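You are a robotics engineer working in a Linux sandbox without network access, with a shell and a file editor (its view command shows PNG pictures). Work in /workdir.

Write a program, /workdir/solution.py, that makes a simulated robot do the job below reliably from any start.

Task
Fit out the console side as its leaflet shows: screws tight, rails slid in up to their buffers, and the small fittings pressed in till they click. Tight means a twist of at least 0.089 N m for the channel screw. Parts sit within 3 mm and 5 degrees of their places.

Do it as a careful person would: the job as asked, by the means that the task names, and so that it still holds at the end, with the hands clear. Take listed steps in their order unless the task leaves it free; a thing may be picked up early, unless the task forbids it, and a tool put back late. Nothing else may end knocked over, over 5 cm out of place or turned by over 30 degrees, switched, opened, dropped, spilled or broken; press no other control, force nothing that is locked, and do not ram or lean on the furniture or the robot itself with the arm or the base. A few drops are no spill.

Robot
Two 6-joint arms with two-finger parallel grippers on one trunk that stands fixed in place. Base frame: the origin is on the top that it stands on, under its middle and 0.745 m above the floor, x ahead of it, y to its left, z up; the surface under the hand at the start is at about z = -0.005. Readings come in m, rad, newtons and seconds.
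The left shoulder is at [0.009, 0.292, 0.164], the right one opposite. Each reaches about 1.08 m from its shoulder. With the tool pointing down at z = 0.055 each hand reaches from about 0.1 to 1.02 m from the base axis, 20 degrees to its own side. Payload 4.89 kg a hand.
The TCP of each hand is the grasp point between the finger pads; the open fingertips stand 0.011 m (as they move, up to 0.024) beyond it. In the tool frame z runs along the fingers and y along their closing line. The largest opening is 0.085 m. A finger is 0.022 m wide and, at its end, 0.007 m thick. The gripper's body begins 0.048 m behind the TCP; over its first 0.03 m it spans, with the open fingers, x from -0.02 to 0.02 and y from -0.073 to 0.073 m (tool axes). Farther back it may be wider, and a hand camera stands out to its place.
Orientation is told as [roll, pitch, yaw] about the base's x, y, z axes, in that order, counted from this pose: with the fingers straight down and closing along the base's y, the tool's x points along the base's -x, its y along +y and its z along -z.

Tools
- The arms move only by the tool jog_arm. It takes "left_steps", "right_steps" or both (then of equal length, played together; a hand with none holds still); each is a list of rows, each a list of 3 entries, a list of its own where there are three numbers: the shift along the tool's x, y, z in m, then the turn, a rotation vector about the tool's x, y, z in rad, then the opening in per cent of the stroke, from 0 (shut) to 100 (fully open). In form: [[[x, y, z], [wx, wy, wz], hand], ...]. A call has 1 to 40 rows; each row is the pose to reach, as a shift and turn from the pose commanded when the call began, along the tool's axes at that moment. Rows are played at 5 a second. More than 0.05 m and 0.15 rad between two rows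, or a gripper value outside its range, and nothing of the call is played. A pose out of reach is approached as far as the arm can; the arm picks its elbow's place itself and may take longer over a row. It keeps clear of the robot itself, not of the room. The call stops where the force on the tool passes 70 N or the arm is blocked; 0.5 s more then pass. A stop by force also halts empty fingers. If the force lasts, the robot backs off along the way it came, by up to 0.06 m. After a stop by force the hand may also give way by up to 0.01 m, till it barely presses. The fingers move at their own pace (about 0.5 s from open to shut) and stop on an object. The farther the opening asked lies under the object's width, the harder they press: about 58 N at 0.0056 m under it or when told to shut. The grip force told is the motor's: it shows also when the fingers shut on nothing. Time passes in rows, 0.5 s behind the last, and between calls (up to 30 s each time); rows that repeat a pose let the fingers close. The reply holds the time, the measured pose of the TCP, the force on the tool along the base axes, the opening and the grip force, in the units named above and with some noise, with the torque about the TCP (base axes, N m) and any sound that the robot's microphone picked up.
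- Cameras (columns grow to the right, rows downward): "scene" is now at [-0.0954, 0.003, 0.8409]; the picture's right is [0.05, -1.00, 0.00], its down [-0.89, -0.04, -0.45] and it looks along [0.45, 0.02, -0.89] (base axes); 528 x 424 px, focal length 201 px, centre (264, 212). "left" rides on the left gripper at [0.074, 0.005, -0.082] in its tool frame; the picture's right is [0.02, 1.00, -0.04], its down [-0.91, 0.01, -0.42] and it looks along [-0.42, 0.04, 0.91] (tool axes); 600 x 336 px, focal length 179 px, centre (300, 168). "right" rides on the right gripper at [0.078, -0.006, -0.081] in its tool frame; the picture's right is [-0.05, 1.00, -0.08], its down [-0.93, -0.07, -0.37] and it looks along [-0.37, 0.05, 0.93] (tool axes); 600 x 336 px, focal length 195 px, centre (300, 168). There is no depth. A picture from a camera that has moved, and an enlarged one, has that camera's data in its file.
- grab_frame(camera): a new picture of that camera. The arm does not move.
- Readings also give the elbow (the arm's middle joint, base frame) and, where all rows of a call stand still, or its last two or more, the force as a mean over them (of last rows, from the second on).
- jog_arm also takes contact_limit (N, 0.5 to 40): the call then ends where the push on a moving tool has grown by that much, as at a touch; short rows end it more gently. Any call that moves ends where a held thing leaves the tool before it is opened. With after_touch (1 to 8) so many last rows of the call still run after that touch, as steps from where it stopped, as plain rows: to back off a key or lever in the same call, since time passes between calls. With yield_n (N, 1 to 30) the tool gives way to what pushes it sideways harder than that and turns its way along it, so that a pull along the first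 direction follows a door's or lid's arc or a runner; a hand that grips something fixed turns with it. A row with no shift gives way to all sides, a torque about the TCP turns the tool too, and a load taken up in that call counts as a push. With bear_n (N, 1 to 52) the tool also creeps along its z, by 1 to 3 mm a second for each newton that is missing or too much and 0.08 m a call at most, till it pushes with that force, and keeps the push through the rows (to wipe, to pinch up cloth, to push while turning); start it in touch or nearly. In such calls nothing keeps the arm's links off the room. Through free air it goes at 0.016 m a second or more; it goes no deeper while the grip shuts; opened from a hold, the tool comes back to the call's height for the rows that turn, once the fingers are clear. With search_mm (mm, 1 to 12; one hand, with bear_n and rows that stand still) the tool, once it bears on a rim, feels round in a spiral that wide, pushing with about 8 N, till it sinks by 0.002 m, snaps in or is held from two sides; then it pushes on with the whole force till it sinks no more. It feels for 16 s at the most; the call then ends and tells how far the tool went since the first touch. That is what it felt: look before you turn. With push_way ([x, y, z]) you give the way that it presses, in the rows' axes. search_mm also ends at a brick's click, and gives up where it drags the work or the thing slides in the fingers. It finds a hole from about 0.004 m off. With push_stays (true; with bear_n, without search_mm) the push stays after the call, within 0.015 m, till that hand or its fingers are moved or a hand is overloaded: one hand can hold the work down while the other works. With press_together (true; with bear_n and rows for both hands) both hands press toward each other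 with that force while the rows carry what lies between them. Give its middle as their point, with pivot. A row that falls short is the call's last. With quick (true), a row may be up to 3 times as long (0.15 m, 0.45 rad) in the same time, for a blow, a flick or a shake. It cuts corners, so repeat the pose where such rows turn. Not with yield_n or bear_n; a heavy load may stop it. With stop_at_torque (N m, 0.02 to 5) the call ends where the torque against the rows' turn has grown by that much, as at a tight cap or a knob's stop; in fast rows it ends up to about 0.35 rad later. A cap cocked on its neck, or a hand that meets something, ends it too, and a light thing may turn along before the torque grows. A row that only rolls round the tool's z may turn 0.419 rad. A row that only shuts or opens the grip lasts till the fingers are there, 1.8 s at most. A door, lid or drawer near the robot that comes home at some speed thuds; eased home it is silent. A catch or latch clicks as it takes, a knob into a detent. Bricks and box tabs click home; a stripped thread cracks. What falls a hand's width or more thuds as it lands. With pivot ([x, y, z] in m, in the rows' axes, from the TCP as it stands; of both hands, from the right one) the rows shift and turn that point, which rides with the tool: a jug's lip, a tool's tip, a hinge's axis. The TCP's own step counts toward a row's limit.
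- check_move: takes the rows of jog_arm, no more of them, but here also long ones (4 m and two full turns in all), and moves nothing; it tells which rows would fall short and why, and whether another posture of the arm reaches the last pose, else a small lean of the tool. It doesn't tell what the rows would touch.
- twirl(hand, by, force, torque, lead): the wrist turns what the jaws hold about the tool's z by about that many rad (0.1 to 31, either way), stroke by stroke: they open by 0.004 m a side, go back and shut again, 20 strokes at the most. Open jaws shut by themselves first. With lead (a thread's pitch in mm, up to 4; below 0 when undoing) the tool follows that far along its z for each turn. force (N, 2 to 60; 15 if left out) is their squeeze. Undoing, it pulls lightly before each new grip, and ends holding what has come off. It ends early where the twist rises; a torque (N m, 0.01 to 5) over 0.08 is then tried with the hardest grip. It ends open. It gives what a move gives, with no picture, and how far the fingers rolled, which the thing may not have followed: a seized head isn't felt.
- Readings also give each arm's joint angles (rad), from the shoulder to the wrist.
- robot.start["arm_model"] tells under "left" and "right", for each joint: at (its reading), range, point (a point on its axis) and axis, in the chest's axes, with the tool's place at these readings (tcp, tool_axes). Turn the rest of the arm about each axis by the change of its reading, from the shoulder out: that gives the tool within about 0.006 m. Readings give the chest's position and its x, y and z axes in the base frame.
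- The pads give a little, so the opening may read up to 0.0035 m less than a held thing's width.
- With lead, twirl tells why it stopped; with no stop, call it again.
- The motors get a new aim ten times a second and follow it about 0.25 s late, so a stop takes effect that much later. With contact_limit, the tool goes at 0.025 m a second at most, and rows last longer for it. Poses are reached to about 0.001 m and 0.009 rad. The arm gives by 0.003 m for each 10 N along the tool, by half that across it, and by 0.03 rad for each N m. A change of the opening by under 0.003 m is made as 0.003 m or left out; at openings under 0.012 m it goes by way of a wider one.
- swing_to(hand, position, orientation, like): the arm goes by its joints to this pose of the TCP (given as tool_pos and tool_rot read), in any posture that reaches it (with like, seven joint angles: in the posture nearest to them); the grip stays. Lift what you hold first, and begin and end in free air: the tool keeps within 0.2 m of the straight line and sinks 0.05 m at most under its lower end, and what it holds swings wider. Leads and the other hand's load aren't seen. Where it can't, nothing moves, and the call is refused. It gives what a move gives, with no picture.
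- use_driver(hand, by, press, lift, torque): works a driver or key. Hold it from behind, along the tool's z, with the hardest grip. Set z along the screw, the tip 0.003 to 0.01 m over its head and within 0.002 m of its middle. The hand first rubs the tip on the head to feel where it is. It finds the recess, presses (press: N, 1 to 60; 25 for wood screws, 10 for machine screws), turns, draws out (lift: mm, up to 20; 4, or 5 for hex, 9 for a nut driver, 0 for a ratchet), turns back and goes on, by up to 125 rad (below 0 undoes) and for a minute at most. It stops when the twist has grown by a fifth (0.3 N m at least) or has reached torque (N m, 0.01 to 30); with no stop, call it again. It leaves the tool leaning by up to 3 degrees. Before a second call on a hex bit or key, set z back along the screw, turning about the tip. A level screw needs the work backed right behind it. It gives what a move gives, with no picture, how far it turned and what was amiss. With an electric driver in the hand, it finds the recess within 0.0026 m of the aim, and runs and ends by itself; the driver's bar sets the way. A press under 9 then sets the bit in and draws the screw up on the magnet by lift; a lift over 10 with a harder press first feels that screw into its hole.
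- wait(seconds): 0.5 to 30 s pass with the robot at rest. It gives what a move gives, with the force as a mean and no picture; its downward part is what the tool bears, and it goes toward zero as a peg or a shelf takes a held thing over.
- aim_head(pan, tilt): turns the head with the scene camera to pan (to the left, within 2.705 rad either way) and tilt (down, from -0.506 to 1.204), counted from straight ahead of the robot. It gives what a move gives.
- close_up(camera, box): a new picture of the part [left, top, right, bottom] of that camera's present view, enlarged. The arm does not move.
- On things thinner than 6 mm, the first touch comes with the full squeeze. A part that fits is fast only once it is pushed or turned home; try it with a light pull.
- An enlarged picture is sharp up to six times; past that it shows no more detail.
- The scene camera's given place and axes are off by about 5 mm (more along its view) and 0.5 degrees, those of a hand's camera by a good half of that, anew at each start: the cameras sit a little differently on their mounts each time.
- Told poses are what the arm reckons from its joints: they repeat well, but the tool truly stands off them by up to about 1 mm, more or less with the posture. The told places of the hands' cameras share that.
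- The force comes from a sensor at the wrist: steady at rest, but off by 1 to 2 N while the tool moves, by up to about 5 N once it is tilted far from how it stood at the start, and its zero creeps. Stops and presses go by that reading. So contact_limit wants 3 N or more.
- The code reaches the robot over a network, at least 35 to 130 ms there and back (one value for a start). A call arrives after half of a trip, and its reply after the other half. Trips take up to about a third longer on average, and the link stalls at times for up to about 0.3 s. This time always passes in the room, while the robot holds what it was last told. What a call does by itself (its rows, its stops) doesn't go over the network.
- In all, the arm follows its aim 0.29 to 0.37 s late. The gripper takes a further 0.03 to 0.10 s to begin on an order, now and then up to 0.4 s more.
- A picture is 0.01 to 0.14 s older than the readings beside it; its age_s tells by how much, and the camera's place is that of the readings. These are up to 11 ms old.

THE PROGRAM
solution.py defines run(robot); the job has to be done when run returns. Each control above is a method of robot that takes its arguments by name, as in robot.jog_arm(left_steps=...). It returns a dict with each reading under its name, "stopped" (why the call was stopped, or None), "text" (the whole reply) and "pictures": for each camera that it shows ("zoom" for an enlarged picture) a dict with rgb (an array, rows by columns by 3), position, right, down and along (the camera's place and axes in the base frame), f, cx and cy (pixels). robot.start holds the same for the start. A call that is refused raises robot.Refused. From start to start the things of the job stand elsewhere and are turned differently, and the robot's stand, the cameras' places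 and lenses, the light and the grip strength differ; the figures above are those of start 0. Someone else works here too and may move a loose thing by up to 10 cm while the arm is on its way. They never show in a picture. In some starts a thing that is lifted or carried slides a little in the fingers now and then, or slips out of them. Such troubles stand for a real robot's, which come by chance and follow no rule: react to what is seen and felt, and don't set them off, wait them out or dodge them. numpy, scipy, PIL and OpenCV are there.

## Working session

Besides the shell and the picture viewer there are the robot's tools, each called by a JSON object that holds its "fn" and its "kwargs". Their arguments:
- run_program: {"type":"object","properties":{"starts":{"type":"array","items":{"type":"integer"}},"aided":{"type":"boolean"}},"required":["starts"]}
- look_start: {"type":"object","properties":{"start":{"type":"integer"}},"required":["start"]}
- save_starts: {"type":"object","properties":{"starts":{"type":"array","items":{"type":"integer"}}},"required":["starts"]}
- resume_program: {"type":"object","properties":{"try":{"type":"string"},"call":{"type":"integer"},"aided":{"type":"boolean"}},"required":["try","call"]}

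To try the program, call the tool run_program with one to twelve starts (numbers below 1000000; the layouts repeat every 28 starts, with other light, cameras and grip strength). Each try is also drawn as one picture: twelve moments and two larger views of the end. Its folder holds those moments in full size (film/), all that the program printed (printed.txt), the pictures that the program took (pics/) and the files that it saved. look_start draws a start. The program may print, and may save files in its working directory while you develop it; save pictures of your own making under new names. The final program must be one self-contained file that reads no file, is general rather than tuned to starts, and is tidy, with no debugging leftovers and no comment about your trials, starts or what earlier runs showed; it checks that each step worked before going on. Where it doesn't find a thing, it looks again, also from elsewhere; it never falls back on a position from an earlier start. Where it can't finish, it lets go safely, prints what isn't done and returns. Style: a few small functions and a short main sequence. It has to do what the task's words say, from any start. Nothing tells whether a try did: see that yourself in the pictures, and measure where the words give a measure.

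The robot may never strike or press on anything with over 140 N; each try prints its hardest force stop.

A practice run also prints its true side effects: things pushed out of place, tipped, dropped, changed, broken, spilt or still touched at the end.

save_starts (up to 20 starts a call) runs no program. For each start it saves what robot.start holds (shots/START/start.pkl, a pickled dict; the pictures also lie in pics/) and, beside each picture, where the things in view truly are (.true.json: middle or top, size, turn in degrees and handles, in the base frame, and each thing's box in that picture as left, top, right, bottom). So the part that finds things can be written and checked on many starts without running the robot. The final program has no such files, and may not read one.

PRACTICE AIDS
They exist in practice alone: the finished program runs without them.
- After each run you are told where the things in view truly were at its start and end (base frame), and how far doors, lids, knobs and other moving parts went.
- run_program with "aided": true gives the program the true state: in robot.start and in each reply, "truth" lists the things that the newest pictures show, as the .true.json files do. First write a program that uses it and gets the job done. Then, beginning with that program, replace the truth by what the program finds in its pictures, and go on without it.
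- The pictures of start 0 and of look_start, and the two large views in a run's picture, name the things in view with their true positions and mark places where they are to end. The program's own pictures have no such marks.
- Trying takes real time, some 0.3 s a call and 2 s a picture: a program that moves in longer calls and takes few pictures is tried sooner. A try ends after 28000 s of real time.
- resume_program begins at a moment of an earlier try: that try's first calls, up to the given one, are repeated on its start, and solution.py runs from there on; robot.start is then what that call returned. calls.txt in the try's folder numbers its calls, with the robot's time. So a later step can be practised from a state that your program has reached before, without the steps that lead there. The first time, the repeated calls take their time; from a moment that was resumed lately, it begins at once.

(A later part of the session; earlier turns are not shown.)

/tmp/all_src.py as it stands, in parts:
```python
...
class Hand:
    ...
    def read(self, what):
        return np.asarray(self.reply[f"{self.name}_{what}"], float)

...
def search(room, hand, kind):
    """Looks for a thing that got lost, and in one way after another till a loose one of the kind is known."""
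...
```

View /tmp/m.png

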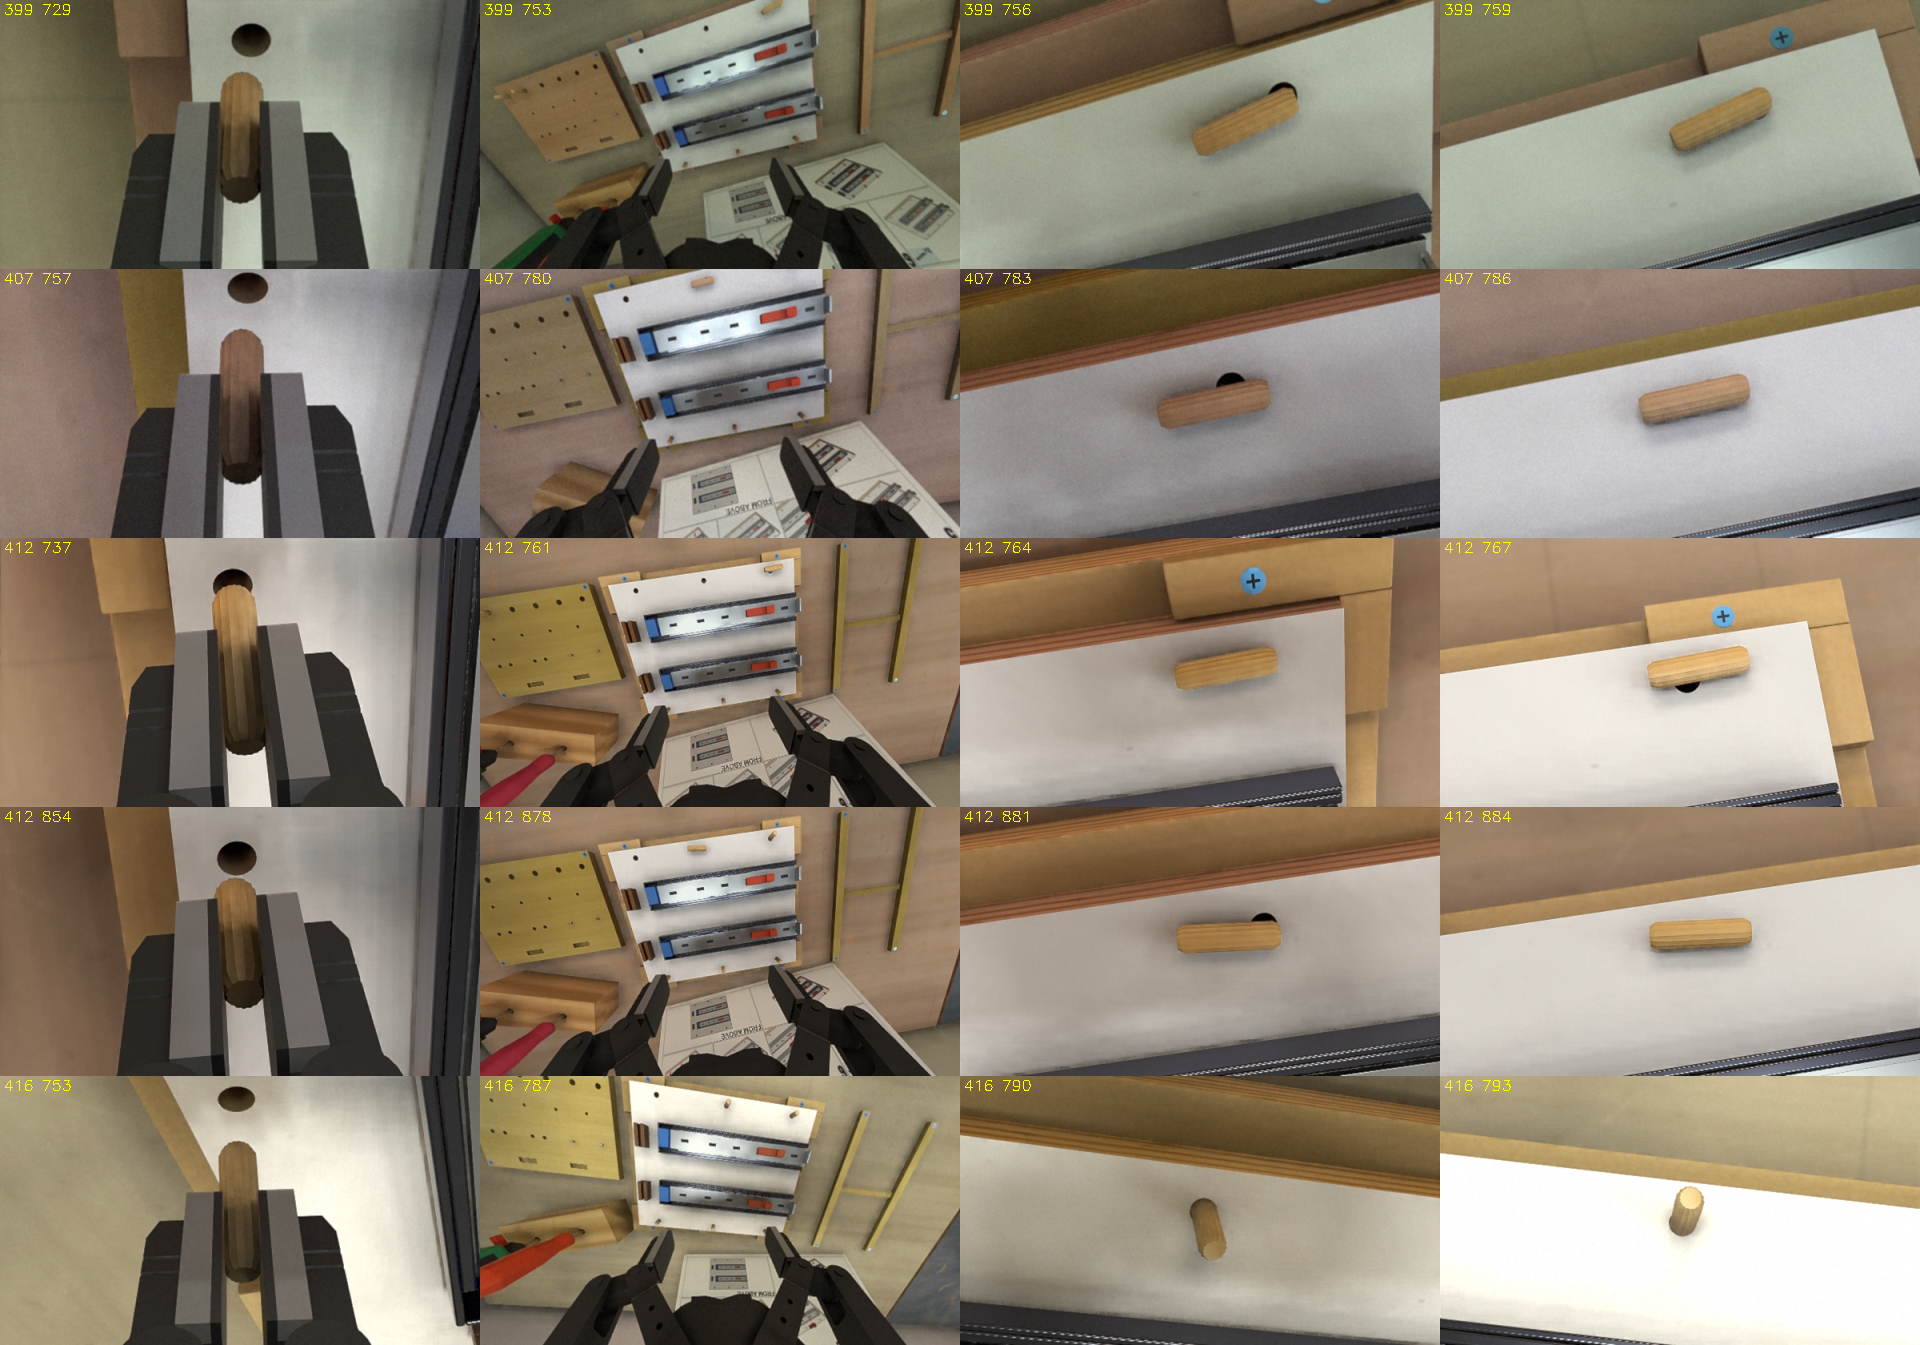

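```bash
cd /workdir && cat dev/log.py && cat dev/lg.sh && ls runs | grep -E "^0(5[6-9]|6[0-9])" | tr '\n' ' '; grep -n "dowel" runs/068_start80/log.txt | tail -5 | cut -c1-200
```

```text
# ---- logging wrappers (development only)
import sys as _sys, traceback as _tb
TN={CHANNEL:('runner channel',3.75),RAIL:('runner rail',13),SCREW:('channel screw',8),BUFFER:('runner buffer',10.5),CATCH:('release catch',5),CLIP:('panel clip',5),DOWEL:('fluted dowel',15),DRIVER:('electric cross screwdriver',153),BIT:('electric cross screwdriver',153)}
_L=[]; _D=[]; _S={}
import time as _time; _t0=_time.time()
def log(*a): _L.append('#%d '%_S['r'].n+' '.join(str(x) for x in a))
def note(*a): log('!!',*a); print('#%d'%_S['r'].n,*a)
def _r(v,n=1): return '['+' '.join('%.*f'%(n,x) for x in v)+']'
def _truth(kind,P):
    T=[(shift(*1000*np.array(t['centre']))@turn(z=t['yaw']-90*(kind is CLIP)),t['tilt']) for t in _S['r'].now if kind in TN and t['name']==TN[kind][0]]
    if not T: return ''
    Q,t=min(T,key=lambda t:gap(t[0],P)[0]); e=to_six(inv(P@shift(z=TN[kind][1]))@Q)
    return 'true'+_r(e[[0,1,2,5]] if kind.turns!=ROUND else e[:3])+'t%d'%t
_refit=refit
def refit(kind,views,guess,frame,*spread):
    P,q=_refit(kind,views,guess,frame,*spread); who=_sys._getframe(1).f_code.co_name.replace('<genexpr>','spot')
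    log(' ',who,kind.name,'%.2f'%q,_r(to_six(inv(guess)@P)),_truth(kind,P))
    _D.append(dict(tag=who,n=_S['r'].n,kind=kind.name,v=[dict(pack(v),rgb=cv2.imencode('.png',np.clip(v.rgb,0,255).astype(np.uint8))[1],screens=v.screens) for v in views],guess=guess,frame=frame,spread=spread,P=P,q=q,T=_S['r'].now,L=_S['left'].pose,R=_S['right'].pose))
    return P,q
_find=find
def find(kind,views,panel,grounds,rest,count):
    F=_find(kind,views,panel,grounds,rest,count); log(' find',kind.name,*['%.2f'%q+_r(apply(inv(panel),P[:3,3])[:2],0) for P,q in sorted(F,key=lambda r:-r[1])[:9] if q>.3])
    _D.append(dict(tag='find',n=_S['r'].n,kind=kind.name,v=[dict(pack(view),rgb=cv2.imencode('.png',np.clip(view.rgb,0,255).astype(np.uint8))[1],screens=view.screens) for view in views],PN=panel,grounds=grounds,rest=rest,count=count,F=F,T=_S['r'].now))
    return F
_hi=Hand.__init__
def _hinit(s,robot,name): _hi(s,robot,name); _S[name]=s
Hand.__init__=_hinit
def _ljog(s,*poses,**kw):
    r=_jog(s,*poses,**kw); x=extra(s.reply).replace('the force on the tool changed by as much as was asked; the commanded pose now lies on the row\'s line, as far along as the tool got','touch')
    o={k:v for k,v in kw.items() if k in('bear_n','search_mm','contact_limit')}
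    if x or o: log('   jog',s.name[0],_r(apply(inv(s.panel if s.panel is not None else np.eye(4)),(s.load_pose if s.load else s.pose)[:3,3])),'F',_r(s.read('contact_force'),0),'w%.1f'%s.width,*['%s=%s'%(k[:4],v) for k,v in o.items()],x[:260])
    if r and 'as much as' not in r and 'search_mm' not in kw or 'leant' in x or 'thud' in x: note('STOP',x[:120])
    return r
Hand.jog=_ljog
_ti=Trouble.__init__
def _tinit(s,*a): _ti(s,*a); note('TROUBLE',str(a[0])[:100])
Trouble.__init__=_tinit
def _wrap(name,f):
    g=globals()[name]
    def w(*a,**k):
        r=g(*a,**k); f(r,*a,**k); return r
    globals()[name]=w
def _p(P):
    P=inv(_S['left'].panel)@P; return _r([*P[:3,3],np.degrees(np.arccos(np.clip(P[2,2],-1,1))),np.degrees(np.arctan2(P[1,2],P[0,2])) if abs(P[2,2])<.999 else heading(P)],0)
_wrap('plan_grasp',lambda r,room,hand,kind,*a:note('no plan',kind.name) if not r[0] else log('PLAN',kind.name,'at',_p(r[0].pose),'tool',_p(r[0].pose@r[0].hold@DOWN),'c%.0f w%.0f'%(r[0].cost,r[0].width),'goal',_p(r[1]),'tool',_p(r[1]@r[0].hold@DOWN)))
def _ap(r,room,kind,views,point):
    log('LOCATE',kind.name,'%.2f'%r[1],*([] if r[0] is None else [_p(r[0]),_truth(kind,r[0])])); keep('any',*views,what=kind.name,point=point,P=r[0],q=r[1]); _snap(room)
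_wrap('any_pose',_ap)
_wrap('shows_hole',lambda r,*a:log('hole',r))
_wrap('changes',lambda r,room,*a:log('CHANGES',*['%.1f'%s+_r(six(inv(room.panel)@p)[[0,1,2]],0) for p,s in r[:3]]))
_wrap('take',lambda r,room,hand,g:r or note('not taken',g.thing.kind.name,'w%.1f'%hand.width,g.thing in room.things))
_wrap('calibrate',lambda r,hand,panel:(log('cal',hand.name,_r(six(hand.panel)),_r(to_six(inv(panel)@hand.panel)),hand.white),_D.append(dict(tag='cal',hand=hand.name,PN=hand.panel,c=hand.correction,m=hand.mount,white=hand.white))))
_wrap('find_driver',lambda r,room,*a:log('bench',*[t.kind.name+_r(six(t.pose)[[0,1,5]],0) for t in room.things]))
_wrap('height_over',lambda r,*a:log('   height %.1f'%r))
_run=run
def run(robot):
    robot=_S['r']=Spy(robot); ud=robot._r.use_driver
    def use_driver(**k):
        robot.n+=1; r=ud(**k); log('   driver',extra(r)[:300],r['right_ft_torque']); return r
    robot.use_driver=use_driver
    try: (globals().get('trial') or _run)(robot)
    except Exception: note(_tb.format_exc()[-500:])
    finally:
        open('log.txt','w').write('\n'.join(_L)+'\n'); _pk.dump(_D,open('D.pkl','wb')); print('calls',robot.n,'cpu %.0f real %.0f'%(_time.process_time(),_time.time()-_t0))
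def _snap(room):
    _S['room']=room
    _D.append(dict(tag='snap',n=_S['r'].n,kind='',things=[(t.kind.name,t.pose.round(4).tolist(),t.fitted,t.margin) for t in room.things],load={h:_S[h].load and (_S[h].load.kind.name,_S[h].load.pose.round(5).tolist()) for h in('left','right')}))
_fp=fit_part
def fit_part(room,hand,kind,seat): _snap(room); log('PART',kind.name); return _fp(room,hand,kind,seat)
_ts=tighten_screws
def tighten_screws(room,*a): _snap(room); log('PART driver'); return _ts(room,*a)
def restore(robot):
    K={k.name:k for k in list(SEATS)+[DRIVER,STAND,LEAFLET]}; H=[]
    for n in('left','right'):
        r=robot.wait(seconds=.5); r['pictures']=robot.grab_frame(camera=n)['pictures']; robot.start=r; h=Hand(robot,n); H.append(h)
        h.opening=min(85,h.width) if h.read('finger_force')<5 else 0
        h.panel,h.correction,h.mount,h.white=[np.array(x) for x in STATE[n]]
    room=Room(H[0].panel)
    def ortho(p): p=np.array(p); p[:3,:3]=Rotation.from_matrix(p[:3,:3]).as_matrix(); return p
    room.things=[Thing(K[k],ortho(p),f,m) for k,p,f,m in STATE['things']]
    return room,*H
def keep(tag,*vs,**k): _D.append(dict(tag=tag,n=_S['r'].n,kind='',v=[dict(pack(v),rgb=cv2.imencode('.png',np.clip(v.rgb,0,255).astype(np.uint8))[1],screens=v.screens) for v in vs],T=_S['r'].now,**k))
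def _tp(): return [_r(to_six(inv(_S['left'].panel)@shift(*1000*np.array(t['centre'])))[:2]) for t in _S['r'].now if t['name']=='console side']
_wrap('follow_panel',lambda r,room,hand,*o:log('FOLLOW',_r(six(hand.panel)[[0,1,5]]),'true',*_tp()))
TN[STAND]=('tool block',29)
_note=note
def note(*a):
    _S['notes']=_S.get('notes',0)+1
    (_note if _S['notes']<8 else lambda *a:log('!!',*a))(*a)
#!/bin/bash
# lg.sh run from to [grep -v pattern]
awk -v a=$2 -v b=$3 '{n=substr($1,2)+0} n>=a&&n<=b' /workdir/runs/$1/log.txt | grep -v -E "cont=10 $|${4:-zzzz}" | sed -e 's/stopped in row [0-9]* (left hand): //; s/-\?\b0\.0\b/0/g; s/the left tool went since the first touch/went/; s/; the commanded pose.*//; s/   */ /' | cut -c1-${W:-190}
056_start56 056_start57 056_start61 056_start62 056_start63 056_start65 056_start66 056_start68 056_start70 056_start72 056_start73 056_start74 057_start58 057_start59 057_start62 057_start64 057_start67 057_start68 057_start69 057_start71 057_start75 057_start88 057_start89 057_start96 059_start116 059_start117 060_start118 060_start124 060_start145 060_start84 060_start85 060_start86 060_start87 060_start91 060_start92 060_start93 060_start94 060_start95 061_start145 062_start145 063_start100 063_start101 063_start102 063_start103 063_start173 063_start201 063_start97 063_start98 063_start99 064_start20 064_start21 064_start22 064_start23 064_start24 064_start25 064_start26 064_start27 064_start300 064_start301 064_start302 064_start303 065_start20 065_start22 065_start24 065_start26 065_start27 065_start302 065_start52 065_start53 065_start54 065_start55 066_start54 067_start24 067_start5 068_start108 068_start110 068_start229 068_start37 068_start76 068_start80 068_start82 068_start83 069_start54 360:#788 PART dowel
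361:#791 PLAN dowel at [413 -114 -38 0 117] tool [406 -99 2 38 117] c1046 w8 goal [110 -107 -12 0 120] tool [101 -92 28 38 120]
362:#794   spot dowel 0.88 [-0.3 -0.4 0.0 0.0 0.0 -0.0] true[-2.0 -0.3 0.3]t0
364:#796   spot dowel 0.88 [0.0 -0.0 0.0 0.0 0.0 -0.0] true[-2.0 -0.3 0.3]t0
366:#808   check_load dowel 0.90 [-0.0 -0.1 -6.1 -0.0 -0.0 -0.0] true[-0.3 -0.0 6.7]t1
```

```bash
cd /workdir && cat src/c_parts.py
```

```text
# ---------------------------------------------------------------- the things and their places

def box(x, y, z):
    """The corners of a box. Each side is a span, or a length centred on zero."""
    return np.array(list(itertools.product(*(s if np.ndim(s) else (-s / 2, s / 2) for s in (x, y, z)))), float)


def rod(diameter, z, x=0.0):
    rim = diameter / 2 * np.exp(2j * np.pi * np.arange(16) / 16)
    return np.array([(x + p.real, p.imag, level) for p in rim for level in z])


def planes_of(solid):
    return np.unique(ConvexHull(solid).equations.round(6), axis=0)


def edge_points(solid):
    """Points along the edges of a convex solid, each with the direction of its edge."""
    planes = planes_of(solid)
    on_plane = abs(solid @ planes[:, :3].T + planes[:, 3]) < 1e-3
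    points = []
    for a, b in itertools.combinations(range(len(solid)), 2):
        if (on_plane[a] & on_plane[b]).sum() >= 2:
            edge = solid[b] - solid[a]
            count = max(1, round(min(norm(edge) / 1.2, 2 * np.sqrt(norm(edge)))))
            points += [(solid[a] + edge * (k + 0.5) / count, edge / norm(edge)) for k in range(count)]
    return points


@dataclasses.dataclass(eq=False)
class Kind:
    """A kind of thing, made of convex solids. Its frame has z up and x along it; the fingers close along y."""
    name: str
    solids: list
    tint: tuple  # its shares of red, green and blue under white light, in per cent; None where it mirrors
    plain: float  # the clearness of its edges in plain view
    turns: tuple = (0,)  # the turns about z that leave it as it is
    width: float = 0.0  # between the fingers
    tips: float = 0.0  # the level of the fingertips
    spots: tuple = (0,)  # where along x it may be held, the best first
    entry: float = 0.0  # how far it goes into its seat
    sunk: float = 0.0  # how far its origin lies under the top of the tray
    slack: float = 6.0  # how far its tint may be off, at the least
    shade: float = 999.0  # the brightness that it stays under
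    leans: tuple = (0, 10, -10, 20, -20, 30, -30, 38, -38, 45, -45)  # of the tool that holds it

    def __post_init__(self):
        corners = np.vstack(self.solids)
        self.bounds = corners.min(0), corners.max(0)
        self.corners = corners[ConvexHull(corners).vertices]
        self.middle = np.mean(self.bounds, axis=0)
        self.size = norm(np.ptp(corners, axis=0))
        self.end_for_end = shift(*self.middle) @ turn(y=180) @ shift(*-self.middle)
        self.long = np.ptp(corners[:, 0]) > 100
        self.boxes = [(solid.min(0), solid.max(0)) for solid in self.solids if np.ptp(solid[:, 2]) > 0.3]
        self.planes = [planes_of(solid) for solid in self.solids]
        self.marks = [k for k, solid in enumerate(self.solids) if np.ptp(solid[:, 2]) < 0.3]
        edges = np.array([point for solid in self.solids for point in edge_points(solid)])
        self.outline = np.vstack([edges[::6, 0], np.linspace(0, self.middle, 10)])  # to keep clear when carried
        crosswise = abs(edges[:, 1, np.ptp(corners, axis=0).argmax()]) < 0.9
        self.edges = np.repeat(edges, 1 + 2 * crosswise * (np.ptp(corners, axis=0).max() > 100), axis=0)


def both_sides(*solids):
    return [solid * (1, side, 1) for solid in solids for side in (1, -1)]


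ROUND = tuple(range(0, 360, 15))
CHANNEL = Kind("channel", [box(250, 45, (0, 2.5)), box((122.5, 125), 45, (0, 13.5)), rod(4.6, (2.5, 10), 113),
                           rod(5, (2.4, 2.6), -70), rod(5, (2.4, 2.6), 45),
                           *both_sides(box(250, (20, 22.5), (0, 13.5)), box((-125, 103), (16, 22.5), (11, 13.5)),
                                       box((-110, -9), (10.5, 13), (2.4, 2.6)), box((0, 101), (10.5, 13), (2.4, 2.6)))],
               (30, 32, 38), 0.3, width=45, tips=3, spots=(10, 30, 50, 70, 85, 100, -20), entry=6)
RAIL = Kind("rail", [box(228, 27, (7.5, 12.3)), box((-114, -111.5), 20, (12.3, 26)), box((-65, -35), 7.5, (12.2, 12.4)),
                     *(box((x - 5.5, x + 5.5), 4.2, (12.2, 12.4)) for x in (-94, 6, 46, 91)),
                     np.vstack([box((-114, 102), 38, (0, 7.5)), box((113, 114), 30, (2, 5.5))[4:]])],
            (32, 33, 35), 0.45, width=38, tips=1, spots=(-15, -35, -55, 5))
SCREW = Kind("screw", [rod(8.8, (12.2, 15.7)), rod(4.6, (0.3, 6)), rod(4.6, (6, 12.2)), rod(5.6, (15.6, 15.8))],
             (20, 33, 47), 0.33, ROUND, width=9, tips=10, entry=2.5, sunk=6)
BUFFER = Kind("buffer", [box(15.3, 25.7, (0.4, 20.6))], (17, 30, 53), 0.9, (0, 180), width=26, tips=12.5, entry=8)
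CATCH = Kind("catch", [box(42.8, 11.7, (0.6, 8.6)), box((-21.4, -9.4), 11.7, (8.6, 13.2)), box(29, 6.8, (-3.8, 0.6))],
             (63, 21, 16), 0.9, width=12, tips=2, spots=(0, -6, 6), entry=4)
CLIP = Kind("clip", [box(33.6, 15.8, (0.2, 8.5)), *both_sides(box(33.6, (2.1, 7.9), (8.5, 17.8))),
                     rod(4.6, (-7.5, 0.2), -10), rod(4.6, (-7.5, 0.2), 10)],
            (47, 31, 22), 0.45, (0, 180), width=16, tips=6, entry=8, slack=7.5, shade=95)
DOWEL = Kind("dowel", [np.vstack([rod(7.9, (12, z)), rod(6.2, (end,))]) for z, end in ((1, 0), (29, 30))],
             (43, 34, 23), 0.38, ROUND, width=8, tips=18, entry=12, sunk=12, slack=8.5)
DRIVER = Kind("driver", [np.vstack([box(x, y, (112, 219.5)) for x, y in ((40.4, 22), (38, 31), (31, 38), (22, 40.4))]),
                         box(11, 2.6, (221.4, 221.6)), box(2.6, 11, (221.4, 221.6))],
              (23, 49, 28), 0.5, (0, 90, 180, 270), width=42, tips=173, entry=64, leans=(0,))
BIT = Kind("bit", [rod(6.3, (22, 70)), rod(5.6, (7, 22)), np.vstack([rod(5.6, (7,)), rod(2, (0,))])], None, 0.17, ROUND)
STAND = Kind("tool stand", [box((-137.5, 52.5), 70, (-6, 64)), rod(28, (80, 190), -85), rod(11, (63.9, 64.1))], (45, 34, 21), 0.3)
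LEAFLET = Kind("leaflet", [box(420, (0, 2), (0, 297))], (36, 34, 30), 0.4)

TRAY_TOP, RACK_TOP = 16 - PANEL_TOP, 9 - PANEL_TOP
CHANNEL_FLOOR = 2.5
SEATS = {
    CHANNEL: [shift(-21, y) for y in LANES],
    SCREW: [shift(x, y) for y in LANES for x in SCREW_X],
    BUFFER: [shift(92, y, CHANNEL_FLOOR) for y in LANES],
    RAIL: [shift(-30, y, CHANNEL_FLOOR) for y in LANES],
    CATCH: [shift(-80, y, CHANNEL_FLOOR + 12) for y in LANES],
    CLIP: [shift(CLIP_X, y) @ turn(z=90) for y in LANES],
    DOWEL: [shift(x, y, -DOWEL.entry) for x, y in DOWEL_HOLES],
}
```

```bash
cd /workdir && W=260 dev/lg.sh 068_start80 690 830 'spot'
```

```text
#692 check_load dowel 0.84 [0 -0.2 0.2 0 0 0] true[0.4 -0.3 0.5]t0
#694 jog l [110.4 107.1 0.1] F [0 -0 1] w7.6 cont=5 touch
#694 height 12.1
#695 jog l [106.9 107.7 -5.1] F [-0 -1 1] w7.6 bear=10 sear=3 went: [0.0013, 0.0031, -0.005] | it sank and bears again, or is held from two sides
#696 jog l [107.0 107.6 -5.1] F [1 5 6] w7.6 bear=4 
#697 jog l [107.1 107.5 -5.2] F [1 4 10] w7.6 bear=10 
#698 jog l [107.4 107.5 -7.0] F [-1 4 20] w7.6 bear=20 
#704 jog l [110.8 106.8 47.5] F [0 -1 1] w0.0 cont=6 touch
#705 jog l [110.4 106.6 47.2] F [0 -1 10] w0.0 bear=10 
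#706 jog l [110.8 107.4 46.8] F [-1 1 21] w0.0 bear=20 
#707 jog l [111.1 105.9 45.6] F [-0 0 29] w0.0 bear=30 
#708 jog l [110.8 106.2 41.0] F [1 -4 40] w0.0 bear=40 heard: snap
#709 jog l [111.0 106.1 40.9] F [-0 -2 44] w0.0 bear=45 
#711 PART dowel
#715 PLAN dowel at [334 -114 -38 0 10] tool [334 -114 4 0 10] c1 w8 goal [-110 -107 -12 0 15] tool [-110 -107 30 0 15]
#728 check_load dowel 1.16 [0 0.1 -0.4 0 0 0] true[0.6 0.1 0.5]t0
#730 jog l [-109.8 -107.3 -1.2] F [1 0 -0] w7.6 cont=5 touch
#730 height 10.8
#731 jog l [-110.6 -107.4 -6.4] F [1 0 1] w8.0 bear=10 sear=3 went: [-0.0005, 0.0017, -0.0055] | it sank and bears again, or is held from two sides
#732 jog l [-110.6 -107.0 -6.5] F [1 2 11] w7.6 bear=10 
#733 jog l [-110.9 -107.0 -7.2] F [-1 0 20] w7.6 bear=20 
#739 jog l [-109.7 -106.9 47.3] F [0 -0 1] w0.0 cont=6 touch
#740 jog l [-109.6 -106.7 47.0] F [0 2 11] w0.0 bear=10 
#741 jog l [-109.6 -106.4 46.8] F [-1 0 19] w0.0 bear=20 
#742 jog l [-109.8 -106.8 45.8] F [-0 -0 32] w0.0 bear=30 
#743 jog l [-109.9 -107.4 41.2] F [0 -2 40] w0.0 bear=40 heard: snap
#744 jog l [-109.8 -107.6 41.1] F [2 -1 46] w0.0 bear=45 
#746 PART dowel
#757 PLAN dowel at [374 -114 -38 0 -16] tool [366 -112 5 20 164] c23 w8 goal [-0 -107 -12 0 -15] tool [-8 -105 31 20 165]
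#770 check_load dowel 1.41 [0 0.1 0.1 0 0 0] true[0.3 -0.9 0.5]t1
#772 jog l [-0.1 -106.3 -1.5] F [0 -1 1] w7.6 cont=5 touch
#772 height 10.5
#773 jog l [-1.9 -106.4 -6.8] F [0 -1 1] w7.6 bear=10 sear=3 went: [-0.0012, 0.0035, -0.0055] | it sank and bears again, or is held from two sides
#774 jog l [-1.9 -106.3 -6.8] F [0 1 12] w7.6 bear=10 
#775 jog l [-1.8 -106.3 -6.9] F [-2 -1 20] w7.6 bear=20 
#781 jog l [0 -107.3 47.9] F [0 0 1] w0.0 cont=6 touch
#782 jog l [-0.1 -107.0 47.5] F [1 -0 10] w0.0 bear=10 
#783 jog l [0.4 -106.8 47.0] F [0 1 20] w0.0 bear=20 
#784 jog l [0.2 -106.9 46.3] F [1 -2 30] w0.0 bear=30 
#785 jog l [0.5 -108.0 41.2] F [0 -6 35] w0.0 bear=40 heard: snap
#786 jog l [0.4 -107.9 41.1] F [1 -5 44] w0.0 bear=45 
#788 PART dowel
#791 PLAN dowel at [413 -114 -38 0 117] tool [406 -99 2 38 117] c1046 w8 goal [110 -107 -12 0 120] tool [101 -92 28 38 120]
#808 check_load dowel 0.90 [0 -0.1 -6.1 0 0 0] true[-0.3 0 6.7]t1
#810 jog l [110.1 -106.6 -1.7] F [-0 -1 1] w8.0 cont=5 touch
#810 height 10.3
#811 jog l [106.8 -104.9 -8.7] F [-1 -1 1] w7.6 bear=10 sear=3 went: [0.0024, 0.0038, -0.0073] | it sank and bears again, or is held from two sides
#812 jog l [107.6 -105.0 -8.7] F [4 3 3] w7.6 bear=4 
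#813 jog l [107.8 -105.1 -8.7] F [3 2 11] w7.6 bear=10 
#814 jog l [108.1 -105.0 -8.8] F [0 4 22] w7.6 bear=20 
#820 jog l [109.7 -107.7 46.7] F [0 -0 1] w0.0 cont=6 touch
#821 jog l [109.8 -107.7 46.4] F [-1 2 11] w0.0 bear=10 
#822 jog l [109.8 -107.7 46.2] F [-3 1 20] w0.0 bear=20 
#823 jog l [110.2 -107.6 45.8] F [-1 2 31] w0.0 bear=30 
#824 jog l [109.4 -108.8 41.1] F [-2 -1 33] w0.0 bear=40 heard: snap
#825 jog l [109.9 -108.9 40.9] F [-4 -1 46] w0.0 bear=45 
#830 rail_lag rail 0.98 [-0.8 -0.1 0 0 0 0] true[0.5 -0.1 0.8 -0.4]t0
```

```bash
cd /workdir && cat > dev/dow.py <<'EOF'
import re,glob,sys,numpy as np
np.set_printoptions(precision=1,suppress=True,linewidth=200)
def vec(s): return np.array([float(x) for x in re.split('[ ,]+',s.strip())])
rows=[]
for f in sorted(sum([glob.glob(f'/workdir/runs/{p}*/log.txt') for p in sys.argv[1:]],[])):
    L=open(f).read().split('\n'); kind=None; cur=None
    for l in L:
        if 'PART' in l: kind=l.split()[-1]
        if kind!='dowel': continue
        m=re.search(r'PLAN dowel.*goal \[(.*?)\] tool \[(.*?)\]',l)
        if m: goal,tool=vec(m[1]),vec(m[2])
        m=re.search(r'check_load dowel \S+ \[(.*?)\] (?:true\[(.*?)\]t(\d+))?',l)
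        if m: cur=dict(run=f.split('/')[-2],n=l.split()[0],goal=goal,tool=tool,chk=vec(m[1]),true=m[2] and vec(m[2]),ev=[]); rows.append(cur)
        m=re.search(r'jog l \[(.*?)\] F \[(.*?)\] w(\S+) (.*)',l)
        if m and cur:
            p=vec(m[1])
            if 'cont=5' in m[4] and 'touch' not in cur: cur['touch']=p-(*goal[:2],-12)
            if 'sear' in m[4] and 'after' not in cur:
                cur['after']=p-(*goal[:2],-12); w=re.search(r'touch: \[(.*?)\]',l); cur['went']=w and 1000*vec(w[1]); cur['how']=l.split('|')[-1].replace('stopped in row','')[:70]
            if 'cont=6' in m[4] and 'tip' not in cur: cur['tip']=p[2] if 'touch' in m[4] else None
            if 'snap' in m[4] and 'heard' in m[4]: cur['snap']=re.search(r'bear=(\d+)',l) and int(re.search(r'bear=(\d+)',l)[1]); cur['snapw']=float(m[3])
        if 'TROUBLE' in l and cur: cur['ev'].append(l[-30:])
if __name__=='__main__':
    R=[r for r in rows if 'touch' in r]; print(len(R))
    h=np.array([r['touch'][2] for r in R]); print('touch height hist',np.histogram(h,np.arange(4,15.1,.5)))
    for lo,hi in ((0,1),(1,15),(15,25),(25,50)):
        Q=[r for r in R if lo<=r['tool'][3]<hi]; print('lean',lo,hi,len(Q),np.histogram([r['touch'][2] for r in Q],np.arange(8,14.1,.5))[0],'astray',np.histogram([np.hypot(*r['after'][:2]) for r in Q if 'after' in r],[0,1,2,3,4,5,6,8,20])[0],'trouble',sum(bool(r['ev']) for r in Q))
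    for r in R:
        if r['ev'] or 'after' in r and (np.hypot(*r['after'][:2])>4.5 or 'sank' not in r['how']): print(r['run'],r['n'],r['goal'][:2],'lean',r['tool'][3:],'touch',r['touch'],'after',r.get('after'),r.get('how','')[14:50],'tip',r.get('tip'),'snap',r.get('snap'),r['ev'][:1])
EOF
python3 dev/dow.py 056 057 059 060 063 065 068
```

```text
383
touch height hist (array([ 0,  0,  0,  1,  1,  3,  4, 14, 18, 33, 34, 41, 86, 52, 16, 33, 43,  2,  1,  0,  0,  0]), array([ 4. ,  4.5,  5. ,  5.5,  6. ,  6.5,  7. ,  7.5,  8. ,  8.5,  9. ,  9.5, 10. , 10.5, 11. , 11.5, 12. , 12.5, 13. , 13.5, 14. , 14.5, 15. ]))
lean 0 1 308 [16 27 31 31 66 46 10 25 32  2  0  0] astray [144 117  35   6   1   1   0   0] trouble 9
lean 1 15 29 [ 0  3  0  4 10  3  3  3  2  0  1  0] astray [15 10  1  1  1  1  0  0] trouble 1
lean 15 25 24 [1 1 2 5 5 2 0 2 6 0 0 0] astray [ 8 10  6  0  0  0  0  0] trouble 4
lean 25 50 22 [1 2 1 1 5 1 3 3 3 0 0 0] astray [3 4 5 5 2 0 2 0] trouble 3
056_start56 #676 [  0. 107.] lean [ 0. 15.] touch [0.2 0.6 9.1] after [-0.3  0.4  4.5] ): it sank and bears again, or is he tip 45.5 snap 30 [' tool; the commanded pose is n']
056_start56 #800 [   0. -107.] lean [ 0. 15.] touch [0.4 1.1 9.5] after [-0.7  0.3  5.5] ): it sank and bears again, or is he tip 46.6 snap 30 ['e tool; the commanded pose is ']
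056_start61 #836 [ 110. -107.] lean [ 38. 120.] touch [ 0.   0.5 11.9] after [-1.7 -2.2  9. ] [108.3 -109.2 -3.0] F [-2 -6 7] w7.6 tip None snap None ['LE the dowel does not click in']
056_start68 #1164 [  0. 107.] lean [  0. -45.] touch [-0.2  0.4 10.2] after [1.  0.5 4.9] ): it sank and bears again, or is he tip 45.8 snap 30 ['ft arm does not get to its aim']
056_start68 #1335 [   0. -107.] lean [ 20. 150.] touch [ 1.2  0.2 11.9] after [1.8 1.3 7.7] ): it sank and bears again, or is he tip 47.5 snap 52 ['LE the dowel cannot be gripped']
056_start73 #785 [   0. -107.] lean [ 0. 15.] touch [0.7 0.7 9.8] after [-5.4 -0.5  7. ] ): it sank and bears again, or is he tip 50.3 snap None ['LE the dowel does not click in']
056_start73 #842 [   0. -107.] lean [ 0. -0.] touch [ 0.3  1.1 21.3] after [ 0.7  0.9 10.8] ): it sank and bears again, or is he tip None snap None ['wel meets something on its way']
056_start74 #720 [  0. 107.] lean [ 0. 15.] touch [-0.2  0.7 10.4] after [-1.8 -0.6  5.6] ): it sank and bears again, or is he tip 47.0 snap 40 [' tool; the commanded pose is n']
057_start62 #773 [   0. -107.] lean [ 0. -0.] touch [ 0.2 -0.5 10.7] after [-3.5  0.6  8.5] ): it sank and bears again, or is he tip 47.8 snap 52 ['LE the dowel cannot be gripped']
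057_start67 #805 [   0. -107.] lean [ 0. 15.] touch [0.4 0.4 9.4] after [-0.2  0.1  4.5] ): it sank and bears again, or is he tip 46.3 snap 30 ['ft arm does not get to its aim']
057_start68 #836 [ 110. -107.] lean [ 20. 150.] touch [ 0.7  0.4 12.3] after [-0.9 -0.1  6.7] [109.1 -107.1 -5.3] F [-5 0 10] w7.6 tip 47.1 snap 40 []
057_start71 #794 [   0. -107.] lean [ 10. 180.] touch [-0.4 -1.1 11.9] after [-2.2  5.1 10.8] ): it sank and bears again, or is he tip None snap None ['LE the dowel does not click in']
057_start89 #1257 [ 110. -107.] lean [ 38. 120.] touch [-0.3 -0.7 11.9] after [-0.9 -2.1  9.2]  [109.1 -109.1 -2.8] F [0 2 11] w7.7 tip None snap None []
057_start89 #1265 [ 110. -107.] lean [ 38. 120.] touch [-0.2 -0.6  7.7] after [ 0.3 -4.5  3. ]  [110.3 -111.5 -9.0] F [-2 -0 14] w7 tip 48.1 snap 40 []
057_start96 #925 [   0. -107.] lean [ 20. 150.] touch [-0.5  0.2  9.8] after [-0.5 -1.4  3.5] ): it sank and bears again, or is he tip None snap None ['LE the dowel cannot be gripped']
059_start117 #851 [ 110. -107.] lean [ 38. 105.] touch [ 0.  -0.4 12.1] after [-2.4 -0.6  9.1] [107.6 -107.6 -2.9] F [2 1 6] w7.6 b tip None snap None []
059_start117 #859 [ 110. -107.] lean [ 38. 105.] touch [-0.1  0.3  9.3] after [-6.8  1.2  6.8] [103.2 -105.8 -5.2] F [-3 1 10] w7.6 tip None snap None ['LE the dowel does not click in']
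060_start91 #784 [   0. -107.] lean [ 10. 180.] touch [-0.1  0.4 10.2] after [-4.3  1.2  6.7] [-4.3 -105.8 -5.3] F [9 0 4] w7.8 be tip 50.5 snap 52 []
060_start95 #813 [-110. -107.] lean [ 0. 15.] touch [-0.3 -0.3  7.8] after [-0.7 -0.2  3.7] ): it sank and bears again, or is he tip None snap 20 [' tool; the commanded pose is n']
063_start100 #756 [   0. -107.] lean [  10. -165.] touch [ 0.1  0.7 10.3] after [-2.5  0.1  7.1] [-2.5 -106.9 -4.9] F [-8 -6 8] w7.6  tip 47.9 snap 40 []
063_start201 #807 [ 110. -107.] lean [ 38. 105.] touch [ 0.8  0.5 10.6] after [ 0.3 -0.1  2.9] [110.3 -107.1 -9.1] F [2 0 8] w7.7 b tip 46.9 snap 30 []
065_start24 #770 [   0. -107.] lean [ 20. 165.] touch [-0.3  0.2 10.4] after [0.2 0.5 4.6] ): it sank and bears again, or is he tip 47.5 snap 40 ['LE the dowel cannot be gripped']
065_start24 #832 [ 110. -107.] lean [ 38. 120.] touch [-0.2  0.9 12.1] after [-1.1 -4.7  6.9] [108.9 -111.7 -5.1] F [4 -9 8] w8.1  tip 48.2 snap 40 []
065_start52 #961 [  -0. -107.] lean [ 20. 165.] touch [ 0.2 -0.4 10.9] after [-0.3 -1.5  6.1] ): it sank and bears again, or is he tip 47.1 snap 30 ['LE the dowel cannot be gripped']
065_start54 #924 [ 110. -107.] lean [ 38. 105.] touch [ 0.1  0.4 10. ] after [ 0.2 -3.2  5.8] [110.2 -110.2 -6.2] F [3 -2 8] w7.5  tip 50.2 snap None ['LE the dowel does not click in']
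068_start110 #868 [ 110. -107.] lean [ 38. 120.] touch [0.2 0.1 9.9] after [ 0.1 -0.4  4.1] [110.1 -107.4 -7.9] F [0 0 10] w7.5  tip 46.9 snap 40 []
068_start37 #800 [ 110. -107.] lean [ 38. 105.] touch [ 0.5 -0.4 11.3] after [-6.4 -0.5 10.1] [103.6 -107.5 -1.9] F [-2 2 8] w7.7  tip None snap None []
068_start37 #808 [ 110. -107.] lean [ 38. 105.] touch [0.3 0.5 8.2] after [ 1.5 -3.5  4.8] [111.5 -110.5 -7.2] F [4 3 6] w7.7 b tip 50.0 snap 45 []
068_start76 #642 [-110.  107.] lean [ 0. -0.] touch [-0.4 -0.5  8.8] after [-1.5 -0.1  2.8] [-111.5 106.9 -9.2] F [4 -6 4] w7.6  tip 43.1 snap 20 []
068_start83 #816 [   0. -107.] lean [  0. -90.] touch [ 0.5  0.3 10.4] after [-1.4 -4.1  7.2] [-1.4 -111.1 -4.8] F [-1 -3 9] w7.6  tip 49.6 snap 45 []
```

```bash
cd /workdir && cat > /tmp/a.py <<'EOF'
import sys; sys.argv=['x']+'056 057 059 060 063 065 068'.split()
__name__='m'; exec(open('/workdir/dev/dow.py').read())
R=[r for r in rows if 'after' in r and r['goal'][2]==-12]
for v in (107,-107):
  for u in (-110,0,110):
    for nm,lo,hi in (('in ',0,11.2),('rim',11.2,14)):
        Q=[r for r in R if abs(r['goal'][0]-u)<3 and abs(r['goal'][1]-v)<3 and lo<r['touch'][2]<=hi]
        if not Q: continue
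        A=np.array([r['after'] for r in Q]); T=np.array([r['touch'] for r in Q])
        print(u,v,nm,len(Q),'touch',T.mean(0),T.std(0),'after',A.mean(0),A.std(0),'lean',np.mean([r['tool'][3] for r in Q]).round(), 'snap',np.mean([r.get('snap') or 60 for r in Q]).round())
E=np.array([r['true'] for r in R if r['true'] is not None and len(r['true']) and abs(r['true']).max()<4]); print(len(E),E.mean(0),E.std(0))
EOF
python3 /tmp/a.py; W=250 dev/lg.sh 056_start73 785 800;  W=250 dev/lg.sh 057_start71 794 806; W=250 dev/lg.sh 068_start83 816 835; W=250 dev/lg.sh 060_start91 784 800
```

```text
-110 107 in  47 touch [-0.1  0.3  8.9] [0.3 0.4 0.9] after [-0.6 -0.3  5.9] [0.8 0.6 1.3] lean 0.0 snap 35.0
-110 107 rim 12 touch [ 0.1  0.3 11.9] [0.4 1.  0.2] after [-1.   0.3  5.5] [0.8 0.7 0.9] lean 0.0 snap 33.0
0 107 in  55 touch [-0.1  0.3  9.7] [0.3 0.3 1. ] after [-0.7 -0.   5.1] [0.9 0.7 0.9] lean 0.0 snap 34.0
0 107 rim 8 touch [ 0.3  0.2 11.9] [0.5 0.4 0.2] after [-1.5  0.4  5.9] [0.7 1.2 0.4] lean 0.0 snap 34.0
110 107 in  51 touch [ 0.   0.3 10.1] [0.4 0.4 0.7] after [-0.9 -0.2  5.2] [0.8 0.6 0.8] lean 0.0 snap 32.0
110 107 rim 12 touch [ 0.1  0.3 12.1] [0.3 0.4 0.3] after [-0.6  0.6  5.8] [1.2 1.3 0.6] lean 0.0 snap 35.0
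-110 -107 in  44 touch [ 0.   0.4 10. ] [0.3 0.5 0.9] after [-0.3 -0.1  4.9] [0.8 0.6 0.8] lean 0.0 snap 33.0
-110 -107 rim 19 touch [ 0.4 -0.  12.1] [0.7 0.7 0.3] after [-0.4  0.2  5.7] [0.9 1.  0.6] lean 1.0 snap 32.0
0 -107 in  52 touch [0.  0.3 9.9] [0.3 0.4 0.6] after [-0.7 -0.2  5.2] [1.2 0.9 1.4] lean 7.0 snap 34.0
0 -107 rim 13 touch [ 0.2  0.2 12. ] [0.4 0.9 0.3] after [0.1 0.8 6.7] [1.7 1.7 1.8] lean 8.0 snap 40.0
110 -107 in  46 touch [0.1 0.4 9.6] [0.4 0.4 0.9] after [-0.4 -0.2  5. ] [1.4 1.4 1.6] lean 13.0 snap 35.0
110 -107 rim 18 touch [ 0.1 -0.  12. ] [0.4 0.5 0.2] after [-0.9 -0.8  7.2] [1.7 1.8 1.5] lean 21.0 snap 41.0
366 [-0.   0.   0.3] [0.5 0.5 0.6]
#785 check_load dowel 1.40 [0 -0.5 -0.5 0 0 0] true[-0.7 0.6 0.6]t1
#787 jog l [0.7 -106.3 -2.2] F [0 -1 -0] w7.7 cont=5 touch
#787 height 9.8
#788 jog l [-5.4 -107.5 -5.0] F [0 1 0] w7.7 bear=10 sear=3 went: [-0.0013, 0.0061, -0.003] | it sank and bears again, or is held from two sides
#789 jog l [-3.9 -107.9 -5.0] F [-2 9 6] w7.7 bear=4 
#790 jog l [-3.9 -107.8 -5.1] F [-2 6 13] w7.7 bear=10 
#791 jog l [-3.9 -107.9 -5.5] F [-2 5 23] w7.7 bear=20 
#797 jog l [-0.1 -106.9 50.3] F [0 -0 0] w0.0 cont=6 touch
#798 jog l [-0.2 -106.8 49.8] F [-1 -1 10] w0.0 bear=10 
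#799 jog l [0.4 -106.7 49.7] F [1 -1 20] w0.0 bear=20 
#800 jog l [1.6 -106.3 48.7] F [-0 -6 30] w0.0 bear=30 
#794 check_load dowel 1.74 [0 0 -0.1 0 0 0] true[0 -0.4 0.7]t1
#796 jog l [-0.4 -108.1 -0.1] F [1 0 1] w8.0 cont=5 touch
#796 height 11.9
#797 jog l [-2.2 -101.9 -1.2] F [1 0 0] w7.5 bear=10 sear=3 went: [0.0057, 0.0027, -0.0011] | it sank and bears again, or is held from two sides
#798 jog l [-0.5 -106.0 -1.7] F [3 0 4] w7.5 bear=4 
#799 jog l [-0.5 -106.1 -1.7] F [3 2 10] w7.5 bear=10 
#800 jog l [0.3 -106.0 -2.0] F [1 -1 20] w7.5 bear=20 
#806 jog l [0.1 -107.2 39.5] F [0 1 0] w0.0 cont=6 
#816 check_load dowel 0.82 [0 0 0.3 0 0 0] true[0.7 0 -0.1]t1
#818 jog l [0.5 -106.7 -1.6] F [1 -1 -0] w7.9 cont=5 touch
#818 height 10.4
#819 jog l [-1.4 -111.1 -4.8] F [-1 -3 9] w7.6 bear=10 sear=3 went: [-0.0042, 0.0033, -0.0029]
#819 height 7.2
#820 jog l [-0.8 -110.5 -4.7] F [-6 1 5] w7.6 bear=4 
#821 jog l [-0.8 -110.5 -4.7] F [-5 0 12] w7.6 bear=10 
#822 jog l [-0.6 -110.5 -5.8] F [-5 1 22] w7.6 bear=20 
#828 jog l [0.5 -106.4 49.6] F [0 -1 1] w0.0 cont=6 touch
#829 jog l [-0.1 -106.7 49.4] F [2 -1 10] w0.0 bear=10 
#830 jog l [0.5 -106.3 49.1] F [-0 0 21] w0.0 bear=20 
#831 jog l [0.5 -105.4 47.6] F [4 -1 30] w0.0 bear=30 
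#832 jog l [0.6 -105.2 47.4] F [4 -2 40] w0.0 bear=40 
#833 jog l [1.4 -105.0 46.8] F [4 -3 52] w0.0 bear=52 
#834 jog l [0.1 -105.2 46.8] F [11 -4 43] w0.0 bear=45 
#835 jog l [-1.0 -107.5 40.9] F [12 -3 39] w0.0 bear=45 heard: snap
#784 check_load dowel 1.49 [0 0 -0.7 0 0 0] true[-0.8 -0.1 0.3]t0
#786 jog l [-0.1 -106.6 -1.8] F [0 1 -1] w8.1 cont=5 touch
#786 height 10.2
#787 jog l [-4.3 -105.8 -5.3] F [9 0 4] w7.8 bear=10 sear=3 went: [-0.0013, 0.0043, -0.0036]
#787 height 6.7
#788 jog l [-4.3 -107.2 -5.2] F [8 9 5] w7.8 bear=4 
#789 jog l [-4.0 -107.2 -5.2] F [4 7 12] w7.8 bear=10 
#790 jog l [-4.0 -107.1 -5.4] F [0 3 21] w7.8 bear=20 
#796 jog l [0 -106.9 50.5] F [0 1 1] w0.0 cont=6 touch
#797 jog l [-0.1 -106.6 50.0] F [0 2 9] w0.0 bear=10 
#798 jog l [0.6 -107.7 47.4] F [-0 -1 18] w0.0 bear=20 
#799 jog l [0.5 -106.4 46.7] F [-1 -3 31] w0.0 bear=30 
#800 jog l [0.3 -106.6 46.6] F [1 -4 40] w0.0 bear=40 
```

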